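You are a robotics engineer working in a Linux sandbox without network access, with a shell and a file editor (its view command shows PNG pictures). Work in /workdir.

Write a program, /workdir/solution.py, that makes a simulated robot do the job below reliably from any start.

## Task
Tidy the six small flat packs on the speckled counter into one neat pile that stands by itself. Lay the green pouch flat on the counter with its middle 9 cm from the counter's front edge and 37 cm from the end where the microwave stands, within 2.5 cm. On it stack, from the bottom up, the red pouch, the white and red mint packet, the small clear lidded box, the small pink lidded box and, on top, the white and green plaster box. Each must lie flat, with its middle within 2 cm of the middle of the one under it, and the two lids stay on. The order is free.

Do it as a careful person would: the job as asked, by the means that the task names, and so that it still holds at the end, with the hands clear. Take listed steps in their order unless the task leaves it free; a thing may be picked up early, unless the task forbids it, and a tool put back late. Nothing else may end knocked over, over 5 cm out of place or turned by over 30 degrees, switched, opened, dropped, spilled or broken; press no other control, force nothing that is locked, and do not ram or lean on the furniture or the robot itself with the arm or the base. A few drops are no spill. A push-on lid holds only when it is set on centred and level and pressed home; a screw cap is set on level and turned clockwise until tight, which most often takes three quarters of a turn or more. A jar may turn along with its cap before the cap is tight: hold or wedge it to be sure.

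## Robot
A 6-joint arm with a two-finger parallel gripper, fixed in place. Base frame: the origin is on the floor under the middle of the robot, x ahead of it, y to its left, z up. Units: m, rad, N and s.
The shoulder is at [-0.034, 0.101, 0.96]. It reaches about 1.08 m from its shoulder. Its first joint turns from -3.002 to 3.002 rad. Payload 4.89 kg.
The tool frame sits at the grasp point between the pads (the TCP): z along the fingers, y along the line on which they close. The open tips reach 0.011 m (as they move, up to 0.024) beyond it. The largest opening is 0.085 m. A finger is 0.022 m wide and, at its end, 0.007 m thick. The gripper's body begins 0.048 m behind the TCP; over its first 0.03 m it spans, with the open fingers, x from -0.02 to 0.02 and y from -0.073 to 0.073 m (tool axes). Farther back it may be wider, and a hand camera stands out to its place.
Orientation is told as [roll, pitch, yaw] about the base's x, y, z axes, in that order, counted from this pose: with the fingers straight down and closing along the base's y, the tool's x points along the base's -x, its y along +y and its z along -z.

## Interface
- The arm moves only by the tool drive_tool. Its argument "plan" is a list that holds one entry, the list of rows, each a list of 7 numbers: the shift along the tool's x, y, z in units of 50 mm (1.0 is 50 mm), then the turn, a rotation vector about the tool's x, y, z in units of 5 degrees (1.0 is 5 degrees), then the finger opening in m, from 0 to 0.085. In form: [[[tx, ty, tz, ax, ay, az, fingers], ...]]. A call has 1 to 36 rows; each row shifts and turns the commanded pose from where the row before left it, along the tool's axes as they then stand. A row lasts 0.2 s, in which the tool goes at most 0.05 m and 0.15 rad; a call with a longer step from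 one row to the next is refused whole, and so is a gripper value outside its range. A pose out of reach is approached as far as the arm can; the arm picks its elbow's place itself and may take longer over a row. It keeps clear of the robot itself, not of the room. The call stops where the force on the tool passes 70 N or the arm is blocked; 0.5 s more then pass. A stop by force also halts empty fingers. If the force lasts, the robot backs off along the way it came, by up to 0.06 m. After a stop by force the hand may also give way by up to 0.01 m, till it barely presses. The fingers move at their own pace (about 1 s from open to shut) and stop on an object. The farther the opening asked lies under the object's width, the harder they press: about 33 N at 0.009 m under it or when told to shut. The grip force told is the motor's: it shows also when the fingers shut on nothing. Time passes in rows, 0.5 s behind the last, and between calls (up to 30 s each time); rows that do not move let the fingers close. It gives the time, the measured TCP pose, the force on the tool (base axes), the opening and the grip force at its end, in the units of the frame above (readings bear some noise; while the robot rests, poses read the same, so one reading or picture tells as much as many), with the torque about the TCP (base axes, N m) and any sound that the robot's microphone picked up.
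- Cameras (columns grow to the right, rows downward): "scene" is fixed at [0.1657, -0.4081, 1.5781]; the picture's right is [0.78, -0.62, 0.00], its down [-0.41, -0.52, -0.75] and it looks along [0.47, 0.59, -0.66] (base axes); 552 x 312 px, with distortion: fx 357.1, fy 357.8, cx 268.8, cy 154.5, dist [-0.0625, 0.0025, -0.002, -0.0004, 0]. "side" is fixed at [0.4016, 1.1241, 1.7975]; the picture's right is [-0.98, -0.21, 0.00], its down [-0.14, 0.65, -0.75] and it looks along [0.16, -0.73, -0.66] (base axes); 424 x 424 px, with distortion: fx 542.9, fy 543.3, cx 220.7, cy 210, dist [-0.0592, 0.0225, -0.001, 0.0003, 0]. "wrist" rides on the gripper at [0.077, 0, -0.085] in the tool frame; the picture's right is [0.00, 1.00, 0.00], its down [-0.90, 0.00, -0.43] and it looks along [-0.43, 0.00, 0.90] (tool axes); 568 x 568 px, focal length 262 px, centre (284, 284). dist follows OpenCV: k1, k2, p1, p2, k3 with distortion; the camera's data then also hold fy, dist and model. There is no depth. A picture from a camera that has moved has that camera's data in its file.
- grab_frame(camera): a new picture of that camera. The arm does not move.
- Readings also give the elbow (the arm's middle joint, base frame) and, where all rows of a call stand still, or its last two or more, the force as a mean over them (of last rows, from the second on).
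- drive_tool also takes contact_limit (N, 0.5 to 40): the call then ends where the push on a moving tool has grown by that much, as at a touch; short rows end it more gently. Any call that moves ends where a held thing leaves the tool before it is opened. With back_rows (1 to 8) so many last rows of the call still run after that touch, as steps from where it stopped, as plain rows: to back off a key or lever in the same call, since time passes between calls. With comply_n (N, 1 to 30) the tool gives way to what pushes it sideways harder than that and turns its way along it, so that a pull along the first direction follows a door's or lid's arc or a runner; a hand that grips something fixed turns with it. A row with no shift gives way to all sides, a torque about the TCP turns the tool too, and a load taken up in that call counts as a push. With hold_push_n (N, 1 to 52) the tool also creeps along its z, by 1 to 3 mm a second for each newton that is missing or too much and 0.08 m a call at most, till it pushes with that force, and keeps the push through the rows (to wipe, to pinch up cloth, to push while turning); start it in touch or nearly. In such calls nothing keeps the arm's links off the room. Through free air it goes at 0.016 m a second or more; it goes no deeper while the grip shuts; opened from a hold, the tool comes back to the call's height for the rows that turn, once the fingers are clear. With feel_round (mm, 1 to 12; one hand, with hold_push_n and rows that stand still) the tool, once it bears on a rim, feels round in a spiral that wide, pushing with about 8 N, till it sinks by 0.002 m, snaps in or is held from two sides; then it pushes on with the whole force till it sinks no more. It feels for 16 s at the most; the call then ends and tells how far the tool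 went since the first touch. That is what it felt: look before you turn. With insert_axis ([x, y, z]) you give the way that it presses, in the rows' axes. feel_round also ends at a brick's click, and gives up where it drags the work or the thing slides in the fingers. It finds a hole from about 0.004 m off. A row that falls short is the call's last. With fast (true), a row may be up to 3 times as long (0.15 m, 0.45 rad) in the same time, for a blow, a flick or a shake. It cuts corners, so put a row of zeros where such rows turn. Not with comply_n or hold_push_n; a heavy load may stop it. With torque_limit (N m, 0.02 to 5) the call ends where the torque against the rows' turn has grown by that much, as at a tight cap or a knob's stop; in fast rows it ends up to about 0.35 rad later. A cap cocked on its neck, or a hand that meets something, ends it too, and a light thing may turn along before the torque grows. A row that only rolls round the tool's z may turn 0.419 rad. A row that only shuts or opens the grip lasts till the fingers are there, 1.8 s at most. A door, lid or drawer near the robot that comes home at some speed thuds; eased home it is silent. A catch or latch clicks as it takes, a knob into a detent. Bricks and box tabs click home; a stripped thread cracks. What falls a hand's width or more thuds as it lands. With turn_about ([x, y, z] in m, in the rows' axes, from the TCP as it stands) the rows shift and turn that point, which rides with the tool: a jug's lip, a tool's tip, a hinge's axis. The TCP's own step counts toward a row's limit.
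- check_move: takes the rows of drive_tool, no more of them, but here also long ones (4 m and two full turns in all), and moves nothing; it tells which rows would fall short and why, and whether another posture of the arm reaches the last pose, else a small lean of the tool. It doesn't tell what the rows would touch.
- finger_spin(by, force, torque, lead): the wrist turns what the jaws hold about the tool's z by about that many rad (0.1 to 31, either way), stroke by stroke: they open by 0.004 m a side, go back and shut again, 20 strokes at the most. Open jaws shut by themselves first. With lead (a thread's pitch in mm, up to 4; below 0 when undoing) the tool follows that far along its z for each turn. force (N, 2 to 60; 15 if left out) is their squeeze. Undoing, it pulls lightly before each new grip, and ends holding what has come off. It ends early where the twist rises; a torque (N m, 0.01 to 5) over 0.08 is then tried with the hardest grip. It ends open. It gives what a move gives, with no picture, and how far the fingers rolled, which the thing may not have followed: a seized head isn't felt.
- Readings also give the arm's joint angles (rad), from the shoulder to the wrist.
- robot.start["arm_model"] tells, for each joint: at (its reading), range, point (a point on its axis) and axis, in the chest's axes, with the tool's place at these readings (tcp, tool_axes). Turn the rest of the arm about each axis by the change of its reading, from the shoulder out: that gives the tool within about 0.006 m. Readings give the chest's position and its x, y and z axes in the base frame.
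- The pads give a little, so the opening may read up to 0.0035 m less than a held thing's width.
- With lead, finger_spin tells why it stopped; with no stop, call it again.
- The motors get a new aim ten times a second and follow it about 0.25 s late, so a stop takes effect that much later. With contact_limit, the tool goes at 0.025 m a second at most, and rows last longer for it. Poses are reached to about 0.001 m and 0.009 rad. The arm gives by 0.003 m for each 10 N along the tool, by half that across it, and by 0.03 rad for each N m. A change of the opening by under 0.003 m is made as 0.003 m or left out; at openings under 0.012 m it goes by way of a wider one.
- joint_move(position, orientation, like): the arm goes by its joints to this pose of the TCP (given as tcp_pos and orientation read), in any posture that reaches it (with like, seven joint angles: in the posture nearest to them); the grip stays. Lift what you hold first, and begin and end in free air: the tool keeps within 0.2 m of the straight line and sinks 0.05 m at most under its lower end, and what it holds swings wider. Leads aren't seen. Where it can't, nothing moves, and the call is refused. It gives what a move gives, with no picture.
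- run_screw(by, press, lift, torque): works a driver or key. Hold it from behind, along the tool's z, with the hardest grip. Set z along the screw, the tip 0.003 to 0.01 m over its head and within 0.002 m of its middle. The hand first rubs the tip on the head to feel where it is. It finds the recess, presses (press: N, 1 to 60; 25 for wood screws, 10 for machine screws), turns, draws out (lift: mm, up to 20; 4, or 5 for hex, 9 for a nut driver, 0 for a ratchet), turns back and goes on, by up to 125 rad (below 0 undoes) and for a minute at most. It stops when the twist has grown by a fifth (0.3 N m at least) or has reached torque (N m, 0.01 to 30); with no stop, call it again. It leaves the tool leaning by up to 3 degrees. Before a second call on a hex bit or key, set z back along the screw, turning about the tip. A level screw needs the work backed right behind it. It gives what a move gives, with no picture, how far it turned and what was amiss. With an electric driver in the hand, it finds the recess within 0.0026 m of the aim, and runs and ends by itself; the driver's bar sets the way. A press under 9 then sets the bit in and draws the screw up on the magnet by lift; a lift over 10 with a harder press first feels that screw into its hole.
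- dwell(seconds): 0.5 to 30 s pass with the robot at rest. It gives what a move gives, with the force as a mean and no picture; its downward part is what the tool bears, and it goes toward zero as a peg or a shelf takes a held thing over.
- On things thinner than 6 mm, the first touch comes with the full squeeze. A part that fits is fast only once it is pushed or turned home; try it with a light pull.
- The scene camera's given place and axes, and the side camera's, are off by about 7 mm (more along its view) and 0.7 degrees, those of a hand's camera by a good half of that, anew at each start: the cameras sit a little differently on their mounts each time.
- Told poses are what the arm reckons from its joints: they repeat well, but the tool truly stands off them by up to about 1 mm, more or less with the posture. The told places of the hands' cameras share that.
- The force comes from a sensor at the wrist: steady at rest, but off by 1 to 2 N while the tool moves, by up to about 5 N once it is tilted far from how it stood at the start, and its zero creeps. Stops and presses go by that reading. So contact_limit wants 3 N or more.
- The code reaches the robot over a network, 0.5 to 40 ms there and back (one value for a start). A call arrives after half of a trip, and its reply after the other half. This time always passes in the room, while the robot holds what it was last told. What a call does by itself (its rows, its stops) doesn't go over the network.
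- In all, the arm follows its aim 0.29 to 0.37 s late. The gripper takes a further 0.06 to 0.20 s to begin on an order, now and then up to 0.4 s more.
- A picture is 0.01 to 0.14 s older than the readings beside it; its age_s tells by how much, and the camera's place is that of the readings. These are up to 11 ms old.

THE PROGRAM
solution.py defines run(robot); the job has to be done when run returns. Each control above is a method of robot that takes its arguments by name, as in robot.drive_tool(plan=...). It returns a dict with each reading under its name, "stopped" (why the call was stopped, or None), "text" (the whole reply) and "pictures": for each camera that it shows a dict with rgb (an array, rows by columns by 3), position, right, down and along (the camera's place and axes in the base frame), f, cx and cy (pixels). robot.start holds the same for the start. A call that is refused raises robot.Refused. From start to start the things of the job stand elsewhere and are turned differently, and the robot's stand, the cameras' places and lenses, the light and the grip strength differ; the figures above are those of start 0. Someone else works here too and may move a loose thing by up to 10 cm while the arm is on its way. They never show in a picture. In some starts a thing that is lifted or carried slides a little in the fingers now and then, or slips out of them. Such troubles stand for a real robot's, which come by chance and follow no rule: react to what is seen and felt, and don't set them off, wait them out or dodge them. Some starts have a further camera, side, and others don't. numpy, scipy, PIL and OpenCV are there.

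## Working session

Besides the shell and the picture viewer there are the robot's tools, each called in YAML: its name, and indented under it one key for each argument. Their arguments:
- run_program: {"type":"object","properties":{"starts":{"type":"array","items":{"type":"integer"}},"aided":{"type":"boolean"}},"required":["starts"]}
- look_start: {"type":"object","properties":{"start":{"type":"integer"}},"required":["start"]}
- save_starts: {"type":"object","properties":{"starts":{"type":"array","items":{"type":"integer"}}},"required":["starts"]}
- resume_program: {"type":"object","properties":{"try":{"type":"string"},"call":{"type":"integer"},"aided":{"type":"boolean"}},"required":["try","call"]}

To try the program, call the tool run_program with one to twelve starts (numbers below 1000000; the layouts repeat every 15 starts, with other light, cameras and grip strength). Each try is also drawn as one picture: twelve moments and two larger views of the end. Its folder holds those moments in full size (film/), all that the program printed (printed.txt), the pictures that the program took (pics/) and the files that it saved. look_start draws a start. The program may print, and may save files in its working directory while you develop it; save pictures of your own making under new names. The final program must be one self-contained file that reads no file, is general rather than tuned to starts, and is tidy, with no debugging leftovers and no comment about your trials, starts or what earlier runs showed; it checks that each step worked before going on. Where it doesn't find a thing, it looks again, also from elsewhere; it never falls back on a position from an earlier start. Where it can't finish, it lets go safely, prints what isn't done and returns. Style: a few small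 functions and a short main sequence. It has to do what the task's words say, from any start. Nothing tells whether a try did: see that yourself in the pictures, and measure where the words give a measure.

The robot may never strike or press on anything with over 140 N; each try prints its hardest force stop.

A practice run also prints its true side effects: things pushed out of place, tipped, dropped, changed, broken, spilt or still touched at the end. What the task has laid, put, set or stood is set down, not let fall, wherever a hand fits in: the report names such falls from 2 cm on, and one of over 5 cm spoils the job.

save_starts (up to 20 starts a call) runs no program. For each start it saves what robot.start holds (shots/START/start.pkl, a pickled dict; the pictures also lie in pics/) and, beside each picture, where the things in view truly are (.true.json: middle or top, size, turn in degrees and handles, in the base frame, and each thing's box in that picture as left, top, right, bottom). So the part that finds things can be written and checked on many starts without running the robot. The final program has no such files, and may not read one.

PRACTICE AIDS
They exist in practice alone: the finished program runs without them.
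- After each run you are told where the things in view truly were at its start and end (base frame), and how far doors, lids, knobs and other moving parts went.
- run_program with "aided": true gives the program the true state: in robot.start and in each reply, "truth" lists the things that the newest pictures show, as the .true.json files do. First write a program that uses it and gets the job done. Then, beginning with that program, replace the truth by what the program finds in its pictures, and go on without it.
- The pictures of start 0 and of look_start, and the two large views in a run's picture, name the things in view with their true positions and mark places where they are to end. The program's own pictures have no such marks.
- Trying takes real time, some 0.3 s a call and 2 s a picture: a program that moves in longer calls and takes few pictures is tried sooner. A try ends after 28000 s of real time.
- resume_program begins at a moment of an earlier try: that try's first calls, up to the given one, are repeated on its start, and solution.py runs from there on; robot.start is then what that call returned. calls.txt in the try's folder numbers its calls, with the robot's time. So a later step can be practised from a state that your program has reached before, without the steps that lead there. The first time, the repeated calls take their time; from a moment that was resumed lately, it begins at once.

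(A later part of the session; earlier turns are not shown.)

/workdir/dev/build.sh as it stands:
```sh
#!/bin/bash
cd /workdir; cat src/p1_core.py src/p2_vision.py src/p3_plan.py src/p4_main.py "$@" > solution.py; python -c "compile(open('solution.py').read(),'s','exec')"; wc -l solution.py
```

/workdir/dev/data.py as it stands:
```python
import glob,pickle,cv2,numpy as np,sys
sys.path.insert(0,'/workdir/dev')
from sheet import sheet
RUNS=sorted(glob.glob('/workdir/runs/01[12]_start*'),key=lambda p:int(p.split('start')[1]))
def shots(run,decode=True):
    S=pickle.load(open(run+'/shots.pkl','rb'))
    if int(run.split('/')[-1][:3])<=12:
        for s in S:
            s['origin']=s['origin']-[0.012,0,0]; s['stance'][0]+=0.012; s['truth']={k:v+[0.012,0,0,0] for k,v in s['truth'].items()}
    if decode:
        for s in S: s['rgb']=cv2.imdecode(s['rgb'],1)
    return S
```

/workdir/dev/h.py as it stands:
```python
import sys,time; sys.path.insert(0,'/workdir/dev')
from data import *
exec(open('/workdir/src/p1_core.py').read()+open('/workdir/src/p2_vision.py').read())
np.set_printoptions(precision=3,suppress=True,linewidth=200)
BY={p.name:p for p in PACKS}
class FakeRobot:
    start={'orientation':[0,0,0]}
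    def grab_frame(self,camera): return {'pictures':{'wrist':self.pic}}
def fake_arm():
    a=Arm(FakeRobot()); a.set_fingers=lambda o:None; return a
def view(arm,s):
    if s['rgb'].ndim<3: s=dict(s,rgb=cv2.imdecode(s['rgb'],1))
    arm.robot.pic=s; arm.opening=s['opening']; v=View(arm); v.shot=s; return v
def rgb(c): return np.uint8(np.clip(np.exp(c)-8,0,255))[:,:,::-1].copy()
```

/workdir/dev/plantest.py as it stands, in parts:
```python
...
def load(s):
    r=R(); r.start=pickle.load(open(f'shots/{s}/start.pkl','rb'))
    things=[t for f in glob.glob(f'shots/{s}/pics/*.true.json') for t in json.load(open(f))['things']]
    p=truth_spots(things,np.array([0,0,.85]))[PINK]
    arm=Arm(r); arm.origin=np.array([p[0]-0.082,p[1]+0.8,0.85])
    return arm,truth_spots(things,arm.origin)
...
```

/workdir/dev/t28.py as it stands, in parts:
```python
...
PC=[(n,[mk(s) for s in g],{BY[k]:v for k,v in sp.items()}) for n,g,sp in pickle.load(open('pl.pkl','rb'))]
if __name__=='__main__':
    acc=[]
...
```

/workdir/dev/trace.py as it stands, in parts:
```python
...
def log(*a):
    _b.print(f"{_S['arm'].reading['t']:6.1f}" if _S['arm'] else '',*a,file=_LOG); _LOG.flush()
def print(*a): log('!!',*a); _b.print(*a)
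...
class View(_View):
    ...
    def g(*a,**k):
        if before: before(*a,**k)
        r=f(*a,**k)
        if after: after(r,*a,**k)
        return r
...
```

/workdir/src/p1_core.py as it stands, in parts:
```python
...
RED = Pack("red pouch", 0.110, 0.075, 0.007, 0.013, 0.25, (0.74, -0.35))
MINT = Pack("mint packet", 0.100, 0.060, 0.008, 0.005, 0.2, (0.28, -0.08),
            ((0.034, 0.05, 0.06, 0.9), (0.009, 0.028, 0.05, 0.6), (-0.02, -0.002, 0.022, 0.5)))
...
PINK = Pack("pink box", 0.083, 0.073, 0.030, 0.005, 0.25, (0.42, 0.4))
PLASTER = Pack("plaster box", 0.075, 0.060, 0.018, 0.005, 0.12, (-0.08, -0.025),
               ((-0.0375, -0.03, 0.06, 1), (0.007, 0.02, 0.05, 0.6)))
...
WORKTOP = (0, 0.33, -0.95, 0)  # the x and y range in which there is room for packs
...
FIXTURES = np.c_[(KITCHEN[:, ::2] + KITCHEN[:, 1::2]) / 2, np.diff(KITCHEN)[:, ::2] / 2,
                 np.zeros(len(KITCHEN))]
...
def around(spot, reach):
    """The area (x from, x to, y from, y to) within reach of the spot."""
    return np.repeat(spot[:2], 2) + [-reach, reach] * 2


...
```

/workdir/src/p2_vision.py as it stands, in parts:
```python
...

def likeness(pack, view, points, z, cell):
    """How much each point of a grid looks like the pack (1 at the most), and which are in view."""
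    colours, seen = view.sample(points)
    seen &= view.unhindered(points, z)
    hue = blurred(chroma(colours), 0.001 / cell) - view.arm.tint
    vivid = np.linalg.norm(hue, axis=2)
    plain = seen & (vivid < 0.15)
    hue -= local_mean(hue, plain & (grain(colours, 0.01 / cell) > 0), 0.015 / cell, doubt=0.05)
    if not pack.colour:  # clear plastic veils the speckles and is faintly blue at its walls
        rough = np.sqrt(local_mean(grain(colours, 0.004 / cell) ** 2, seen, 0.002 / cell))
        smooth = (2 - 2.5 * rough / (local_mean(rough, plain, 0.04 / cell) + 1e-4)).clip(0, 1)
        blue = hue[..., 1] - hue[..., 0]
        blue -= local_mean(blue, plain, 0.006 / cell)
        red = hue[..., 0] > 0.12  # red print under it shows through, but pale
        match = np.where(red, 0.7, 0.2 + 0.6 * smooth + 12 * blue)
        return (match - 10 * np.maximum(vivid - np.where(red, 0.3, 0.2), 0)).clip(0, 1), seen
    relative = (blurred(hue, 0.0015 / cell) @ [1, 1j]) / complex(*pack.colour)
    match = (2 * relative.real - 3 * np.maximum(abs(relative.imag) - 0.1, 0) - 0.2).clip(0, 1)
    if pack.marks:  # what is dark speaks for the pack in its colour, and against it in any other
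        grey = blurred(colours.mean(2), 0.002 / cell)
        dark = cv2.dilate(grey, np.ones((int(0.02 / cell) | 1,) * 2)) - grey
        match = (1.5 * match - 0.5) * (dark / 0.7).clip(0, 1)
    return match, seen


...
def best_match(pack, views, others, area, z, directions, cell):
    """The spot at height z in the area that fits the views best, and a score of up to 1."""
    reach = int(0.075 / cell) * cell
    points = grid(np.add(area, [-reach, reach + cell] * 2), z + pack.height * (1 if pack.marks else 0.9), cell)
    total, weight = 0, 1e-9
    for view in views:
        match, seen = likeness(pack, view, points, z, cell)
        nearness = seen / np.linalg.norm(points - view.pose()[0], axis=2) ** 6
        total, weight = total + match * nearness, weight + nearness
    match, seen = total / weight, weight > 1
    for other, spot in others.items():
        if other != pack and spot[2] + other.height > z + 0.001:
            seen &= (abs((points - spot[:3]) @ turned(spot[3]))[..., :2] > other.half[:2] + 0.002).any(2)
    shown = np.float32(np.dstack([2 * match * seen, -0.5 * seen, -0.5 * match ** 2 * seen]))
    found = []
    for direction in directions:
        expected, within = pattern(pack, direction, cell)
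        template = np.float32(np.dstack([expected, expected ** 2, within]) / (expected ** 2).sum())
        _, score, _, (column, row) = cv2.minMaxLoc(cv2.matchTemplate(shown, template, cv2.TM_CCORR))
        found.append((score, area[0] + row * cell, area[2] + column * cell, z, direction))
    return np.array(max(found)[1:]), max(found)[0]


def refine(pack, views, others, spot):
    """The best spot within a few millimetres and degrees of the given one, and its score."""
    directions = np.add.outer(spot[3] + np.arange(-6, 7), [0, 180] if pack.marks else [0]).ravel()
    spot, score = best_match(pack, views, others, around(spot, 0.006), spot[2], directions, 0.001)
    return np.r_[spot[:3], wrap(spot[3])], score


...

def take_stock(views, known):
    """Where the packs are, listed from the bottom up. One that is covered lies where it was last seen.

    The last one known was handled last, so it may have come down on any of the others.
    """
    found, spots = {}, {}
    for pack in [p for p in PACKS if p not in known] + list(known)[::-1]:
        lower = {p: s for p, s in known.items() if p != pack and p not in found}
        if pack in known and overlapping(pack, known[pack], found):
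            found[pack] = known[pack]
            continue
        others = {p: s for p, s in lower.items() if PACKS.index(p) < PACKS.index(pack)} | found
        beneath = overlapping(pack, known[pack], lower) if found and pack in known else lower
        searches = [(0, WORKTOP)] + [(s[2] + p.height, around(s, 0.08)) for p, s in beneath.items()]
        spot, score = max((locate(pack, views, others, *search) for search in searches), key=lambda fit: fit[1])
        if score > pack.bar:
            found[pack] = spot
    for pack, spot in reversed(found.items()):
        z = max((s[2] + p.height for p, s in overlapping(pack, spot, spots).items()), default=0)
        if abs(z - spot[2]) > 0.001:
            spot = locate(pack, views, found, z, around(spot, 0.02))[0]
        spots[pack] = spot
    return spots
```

```bash
cd /workdir; python - <<'E'
p='src/p2_vision.py'; s=open(p).read()
a="""    shown = np.float32(np.dstack([2 * match * seen, -0.5 * seen, -0.5 * match ** 2 * seen]))
"""
b="""    solid = (abs(points[..., None, :] - FIXTURES[:, :3]) < FIXTURES[:, 3:6]).all(3).any(2)
    shown = np.float32(np.dstack([2 * match * seen, -0.5 * seen, -0.5 * match ** 2 * seen - solid]))
"""
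assert a in s; open(p,'w').write(s.replace(a,b))
E
cd dev; cat > t29.py <<'E'
from t28 import *
import h
_mm=cv2.minMaxLoc
rows=[]
for n,V,sp in PC[int(sys.argv[1])::2]:
    t=sp[PLASTER]; area=WORKTOP if len(V)>1 else around(t,0.11)
    r,sc=refine(PLASTER,V,sp,t)
    def masked(S):
        S=S.copy(); i,j=np.indices(S.shape); S[np.hypot(area[0]+i*0.003-t[0],area[2]+j*0.003-t[1])<0.012]=-1; return _mm(S)
    cv2.minMaxLoc=masked; w,_=best_match(PLASTER,V,sp,area,0,range(0,360,6),0.003); cv2.minMaxLoc=_mm
    rows.append((round(sc-_,2),round(sc,2),round(_,2),n,((w-t)[:2]*1000).round()))
for r in sorted(rows,key=lambda r:r[0])[:4]: print(*r)
print('max wrong',sorted(r[2] for r in rows)[-3:])
E
export OMP_NUM_THREADS=1; python t29.py 0 > /tmp/a0 & python t29.py 1 > /tmp/a1; wait; cat /tmp/a0 /tmp/a1
cat > stats.py <<'E'
import pickle,glob,numpy as np,cv2,sys
rows=[]
for f in glob.glob('/workdir/shots/*/start.pkl'):
    st=int(f.split('/')[-2]); im=np.float32(pickle.load(open(f,'rb'))['pictures']['wrist']['rgb']); g=im.mean(2)
    hf=g-cv2.GaussianBlur(g,(0,0),0.8); mf=cv2.GaussianBlur(g,(0,0),1.2)-cv2.GaussianBlur(g,(0,0),3)
    c=im[...,0]-im[...,1]; noise=np.median(abs(c-cv2.GaussianBlur(c,(0,0),1.5)))
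    m=im.reshape(-1,3).mean(0)
    rows.append([st,st%15,g.mean(),np.log(m[0]/m[1]),np.log(m[2]/m[1]),hf.std()/mf.std(),noise/g.mean()*100,(im.max(2)>250).mean()*100])
A=np.array(rows); np.set_printoptions(precision=2,suppress=True,linewidth=200)
B=A.copy()
for l in range(15):
    k=A[:,1]==l; B[k,2]/=np.median(A[k,2]); B[k,3:5]-=np.median(A[k,3:5],0); B[k,5]/=np.median(A[k,5])
print(len(A))
for j,name in enumerate(['bright','r/g','b/g','sharp','noise','sat'],2):
    o=np.argsort(B[:,j]); print(name,[(int(B[i,0]),round(float(B[i,j]),2)) for i in [*o[:4],*o[-4:]]])
E
python stats.py
```

```text
0.03 0.6 0.58 020_start106 survey [-18.   9.]
0.14 0.08 -0.07 020_start111 hover [ -5. -11.]
0.23 0.37 0.14 020_start100 hover [13. -5.]
0.24 0.91 0.68 020_start110 hover [-11. -17.]
max wrong [0.65, 0.68, 0.71]
0.13 0.5 0.37 020_start106 hover [ -8. -11.]
0.16 0.16 0.0 020_start111 survey [-158.   47.]
0.24 0.82 0.58 013_start7 hover [-20.   1.]
0.24 0.56 0.32 020_start102 survey [ 9. 19.]
max wrong [0.6, 0.65, 0.68]
35
bright [(208, 0.83), (8, 0.87), (216, 0.9), (202, 0.91), (2, 1.05), (0, 1.07), (219, 1.09), (13, 1.17)]
r/g [(219, -0.09), (210, -0.09), (1, -0.09), (217, -0.07), (205, 0.05), (211, 0.09), (0, 0.09), (203, 0.14)]
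b/g [(203, -0.09), (214, -0.06), (200, -0.05), (7, -0.05), (210, 0.03), (11, 0.04), (215, 0.05), (4, 0.06)]
sharp [(218, 0.56), (1, 0.79), (209, 0.81), (6, 0.83), (8, 1.14), (14, 1.19), (202, 1.2), (211, 1.21)]
noise [(12, 0.65), (200, 0.66), (14, 0.66), (211, 0.66), (8, 1.31), (210, 1.34), (10, 1.39), (2, 1.4)]
sat [(213, 0.0), (10, 0.0), (204, 0.0), (9, 0.02), (209, 1.35), (211, 1.67), (201, 2.02), (200, 2.52)]
```

save_starts:
  starts: [220,221,222,223,224,225,226,227,228,229,230,231,232,233,234,235,236,237,238,239]

```text
shots/220: start.pkl, pics/000_scene.true.json, pics/000_wrist.true.json, pics/000_side.true.json
shots/221: start.pkl, pics/000_scene.true.json, pics/000_wrist.true.json, pics/000_side.true.json
shots/222: start.pkl, pics/000_scene.true.json, pics/000_wrist.true.json, pics/000_side.true.json
shots/223: start.pkl, pics/000_scene.true.json, pics/000_wrist.true.json, pics/000_side.true.json
shots/224: start.pkl, pics/000_scene.true.json, pics/000_wrist.true.json, pics/000_side.true.json
shots/225: start.pkl, pics/000_scene.true.json, pics/000_wrist.true.json, pics/000_side.true.json
shots/226: start.pkl, pics/000_scene.true.json, pics/000_wrist.true.json, pics/000_side.true.json
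shots/227: start.pkl, pics/000_scene.true.json, pics/000_wrist.true.json, pics/000_side.true.json
shots/228: start.pkl, pics/000_scene.true.json, pics/000_wrist.true.json, pics/000_side.true.json
shots/229: start.pkl, pics/000_scene.true.json, pics/000_wrist.true.json, pics/000_side.true.json
shots/230: start.pkl, pics/000_scene.true.json, pics/000_wrist.true.json, pics/000_side.true.json
shots/231: start.pkl, pics/000_scene.true.json, pics/000_wrist.true.json, pics/000_side.true.json
shots/232: start.pkl, pics/000_scene.true.json, pics/000_wrist.true.json, pics/000_side.true.json
shots/233: start.pkl, pics/000_scene.true.json, pics/000_wrist.true.json, pics/000_side.true.json
shots/234: start.pkl, pics/000_scene.true.json, pics/000_wrist.true.json, pics/000_side.true.json
shots/235: start.pkl, pics/000_scene.true.json, pics/000_wrist.true.json, pics/000_side.true.json
shots/236: start.pkl, pics/000_scene.true.json, pics/000_wrist.true.json, pics/000_side.true.json
shots/237: start.pkl, pics/000_scene.true.json, pics/000_wrist.true.json, pics/000_side.true.json
shots/238: start.pkl, pics/000_scene.true.json, pics/000_wrist.true.json, pics/000_side.true.json
shots/239: start.pkl, pics/000_scene.true.json, pics/000_wrist.true.json, pics/000_side.true.json
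```

save_starts:
  starts: [240,241,242,243,244,245,246,247,248,249,250,251,252,253,254,255,256,257,258,259]

```text
shots/240: start.pkl, pics/000_scene.true.json, pics/000_wrist.true.json, pics/000_side.true.json
shots/241: start.pkl, pics/000_scene.true.json, pics/000_wrist.true.json, pics/000_side.true.json
shots/242: start.pkl, pics/000_scene.true.json, pics/000_wrist.true.json, pics/000_side.true.json
shots/243: start.pkl, pics/000_scene.true.json, pics/000_wrist.true.json, pics/000_side.true.json
shots/244: start.pkl, pics/000_scene.true.json, pics/000_wrist.true.json, pics/000_side.true.json
shots/245: start.pkl, pics/000_scene.true.json, pics/000_wrist.true.json, pics/000_side.true.json
shots/246: start.pkl, pics/000_scene.true.json, pics/000_wrist.true.json, pics/000_side.true.json
shots/247: start.pkl, pics/000_scene.true.json, pics/000_wrist.true.json, pics/000_side.true.json
shots/248: start.pkl, pics/000_scene.true.json, pics/000_wrist.true.json, pics/000_side.true.json
shots/249: start.pkl, pics/000_scene.true.json, pics/000_wrist.true.json, pics/000_side.true.json
shots/250: start.pkl, pics/000_scene.true.json, pics/000_wrist.true.json, pics/000_side.true.json
shots/251: start.pkl, pics/000_scene.true.json, pics/000_wrist.true.json, pics/000_side.true.json
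shots/252: start.pkl, pics/000_scene.true.json, pics/000_wrist.true.json, pics/000_side.true.json
shots/253: start.pkl, pics/000_scene.true.json, pics/000_wrist.true.json, pics/000_side.true.json
shots/254: start.pkl, pics/000_scene.true.json, pics/000_wrist.true.json, pics/000_side.true.json
shots/255: start.pkl, pics/000_scene.true.json, pics/000_wrist.true.json, pics/000_side.true.json
shots/256: start.pkl, pics/000_scene.true.json, pics/000_wrist.true.json, pics/000_side.true.json
shots/257: start.pkl, pics/000_scene.true.json, pics/000_wrist.true.json, pics/000_side.true.json
shots/258: start.pkl, pics/000_scene.true.json, pics/000_wrist.true.json, pics/000_side.true.json
shots/259: start.pkl, pics/000_scene.true.json, pics/000_wrist.true.json, pics/000_side.true.json
```

save_starts:
  starts: [260,261,262,263,264,265,266,267,268,269,270,271,272,273,274,275,276,277,278,279]

```text
shots/260: start.pkl, pics/000_scene.true.json, pics/000_wrist.true.json, pics/000_side.true.json
shots/261: start.pkl, pics/000_scene.true.json, pics/000_wrist.true.json, pics/000_side.true.json
shots/262: start.pkl, pics/000_scene.true.json, pics/000_wrist.true.json, pics/000_side.true.json
shots/263: start.pkl, pics/000_scene.true.json, pics/000_wrist.true.json, pics/000_side.true.json
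shots/264: start.pkl, pics/000_scene.true.json, pics/000_wrist.true.json, pics/000_side.true.json
shots/265: start.pkl, pics/000_scene.true.json, pics/000_wrist.true.json, pics/000_side.true.json
shots/266: start.pkl, pics/000_scene.true.json, pics/000_wrist.true.json, pics/000_side.true.json
shots/267: start.pkl, pics/000_scene.true.json, pics/000_wrist.true.json, pics/000_side.true.json
shots/268: start.pkl, pics/000_scene.true.json, pics/000_wrist.true.json, pics/000_side.true.json
shots/269: start.pkl, pics/000_scene.true.json, pics/000_wrist.true.json, pics/000_side.true.json
shots/270: start.pkl, pics/000_scene.true.json, pics/000_wrist.true.json, pics/000_side.true.json
shots/271: start.pkl, pics/000_scene.true.json, pics/000_wrist.true.json, pics/000_side.true.json
shots/272: start.pkl, pics/000_scene.true.json, pics/000_wrist.true.json, pics/000_side.true.json
shots/273: start.pkl, pics/000_scene.true.json, pics/000_wrist.true.json, pics/000_side.true.json
shots/274: start.pkl, pics/000_scene.true.json, pics/000_wrist.true.json, pics/000_side.true.json
shots/275: start.pkl, pics/000_scene.true.json, pics/000_wrist.true.json, pics/000_side.true.json
shots/276: start.pkl, pics/000_scene.true.json, pics/000_wrist.true.json, pics/000_side.true.json
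shots/277: start.pkl, pics/000_scene.true.json, pics/000_wrist.true.json, pics/000_side.true.json
shots/278: start.pkl, pics/000_scene.true.json, pics/000_wrist.true.json, pics/000_side.true.json
shots/279: start.pkl, pics/000_scene.true.json, pics/000_wrist.true.json, pics/000_side.true.json
```

```bash
cd /workdir/dev; python stats.py; cat > t30.py <<'E'
from t28 import *
import h
src=open('/workdir/src/p2_vision.py').read()
fn=src[src.index('def likeness'):src.index('def take_stock')]
_mm=cv2.minMaxLoc
def test(label,repl,P=PLASTER):
    f=fn
    for a,b in repl: assert a in f,a; f=f.replace(a,b)
    exec(f,h.__dict__); rows=[]
    for n,V,sp in PC:
        if P not in sp or sp[P][2]>0 or (P.name=='mint packet' and len(V)==1): continue
        t=sp[P]; area=around(t,0.045); O={q:s for q,s in sp.items() if q.name!=P.name}
        r,sc=h.best_match(P,V,O,around(t,0.004),0,np.add.outer(t[3]+np.array([-2,0,2]),[0,180]).ravel(),0.002)
        w,ws=h.best_match(P,V,O,area,0,r[3]+180+np.array([-6,0,6]),0.002)
        fs=h.best_match(P,V,{**O,P._replace(name=1):t},(0,0.33,-0.95,-0.3),0,range(0,360,20),0.003)[1] if len(V)>1 and int(n.split('start')[1].split()[0])%2 else -1
        rows.append((sc,sc-ws,fs,abs(r-t)[:2].max()*1000,n[9:]))
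    A=np.array([r[:4] for r in rows]); o=np.argsort(A[:,1])[:2]; o2=np.argsort(A[:,0])[:2]
    print(f'{label:14}','score',A[o2,0].round(2),[rows[i][4] for i in o2],np.median(A[:,0]).round(2),'flip',A[o,1].round(2),[rows[i][4] for i in o],np.median(A[:,1]).round(2),'false',A[:,2].max().round(2),'err',A[:,3].max().round(1),flush=True)
sol=[("< FIXTURES[:, 3:6])","< FIXTURES[:, 3:6] - [0.008, 0.008, 0])")]
def neg(k): return [("-0.5 * match ** 2 * seen - solid",f"({k}*np.minimum(match,0)-0.5 * match ** 2) * seen - solid")]
if __name__=='__main__':
  if sys.argv[1]=='0':
    test('sol',sol); test('neg .3',sol+neg(0.3)); test('neg .6',sol+neg(0.6))
  else:
    test('title .7',sol,PLASTER._replace(marks=((-0.0375, -0.03, 0.06, 1), (0.007, 0.02, 0.05, 0.75))) ) if 0 else None
    test('neg 1',sol+neg(1)); test('mint',sol,MINT); test('mint .6',sol+neg(0.6),MINT)
E
export OMP_NUM_THREADS=1; python t30.py 0 > /tmp/a0 & python t30.py 1 > /tmp/a1; wait; cat /tmp/a0 /tmp/a1
```

```text
95
bright [(246, 0.74), (249, 0.82), (241, 0.85), (213, 0.85), (232, 1.19), (1, 1.2), (234, 1.22), (13, 1.26)]
r/g [(251, -0.13), (1, -0.13), (220, -0.12), (261, -0.12), (277, 0.12), (238, 0.14), (250, 0.14), (0, 0.14)]
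b/g [(238, -0.1), (203, -0.09), (236, -0.07), (277, -0.07), (256, 0.08), (235, 0.09), (255, 0.11), (220, 0.13)]
sharp [(272, 0.39), (256, 0.55), (222, 0.58), (270, 0.6), (241, 1.65), (245, 1.7), (221, 1.74), (236, 1.86)]
noise [(254, 0.6), (265, 0.6), (252, 0.61), (270, 0.61), (2, 1.4), (233, 1.42), (259, 1.43), (277, 1.45)]
sat [(256, 0.0), (251, 0.0), (253, 0.0), (264, 0.0), (201, 2.02), (200, 2.52), (227, 2.53), (258, 2.87)]
sol            score [0.17 0.25] ['111 hover', '111 survey'] 0.84 flip [0.26 0.27] ['7 hover', '101 hover'] 0.37 false 0.0 err 2.0
neg .3         score [0.04 0.13] ['111 hover', '100 hover'] 0.72 flip [0.26 0.28] ['7 hover', '110 hover'] 0.4 false 0.0 err 2.0
neg .6         score [-0.14 -0.12] ['100 hover', '10 hover'] 0.61 flip [0.25 0.26] ['111 hover', '7 hover'] 0.44 false 0.0 err 2.0
neg 1          score [-0.48 -0.47] ['100 hover', '10 hover'] 0.48 flip [0.18 0.26] ['111 hover', '7 hover'] 0.48 false 0.0 err 2.0
mint           score [0.38 0.42] ['102 survey', '7 survey'] 0.92 flip [0.28 0.39] ['7 survey', '102 survey'] 0.97 false 0.11 err 0.0
mint .6        score [0.29 0.3 ] ['7 survey', '102 survey'] 0.81 flip [0.2  0.34] ['7 survey', '102 survey'] 0.98 false 0.04 err 0.0
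```

```bash
cd /workdir; python - <<'E'
def sub(p,*pairs):
    s=open(p).read()
    for a,b in pairs:
        assert s.count(a)==1,a
        s=s.replace(a,b)
    open(p,'w').write(s)
sub('src/p2_vision.py',("< FIXTURES[:, 3:6]).all(3)","< FIXTURES[:, 3:6] - [0.008, 0.008, 0]).all(3)"))
sub('src/p1_core.py',("0.018, 0.005, 0.12,","0.018, 0.005, 0.08,"))
E
cat > dev/rounds.py <<'E'

_survey=survey; _N=[0]
def survey(arm,known,rounds):
    _N[0]+=1
    return _survey(arm,known,1+(_N[0]+int(arm.tint[0]*1e4))%3)
E
dev/build.sh dev/trace.py dev/rounds.py
```

```text
987 solution.py
```

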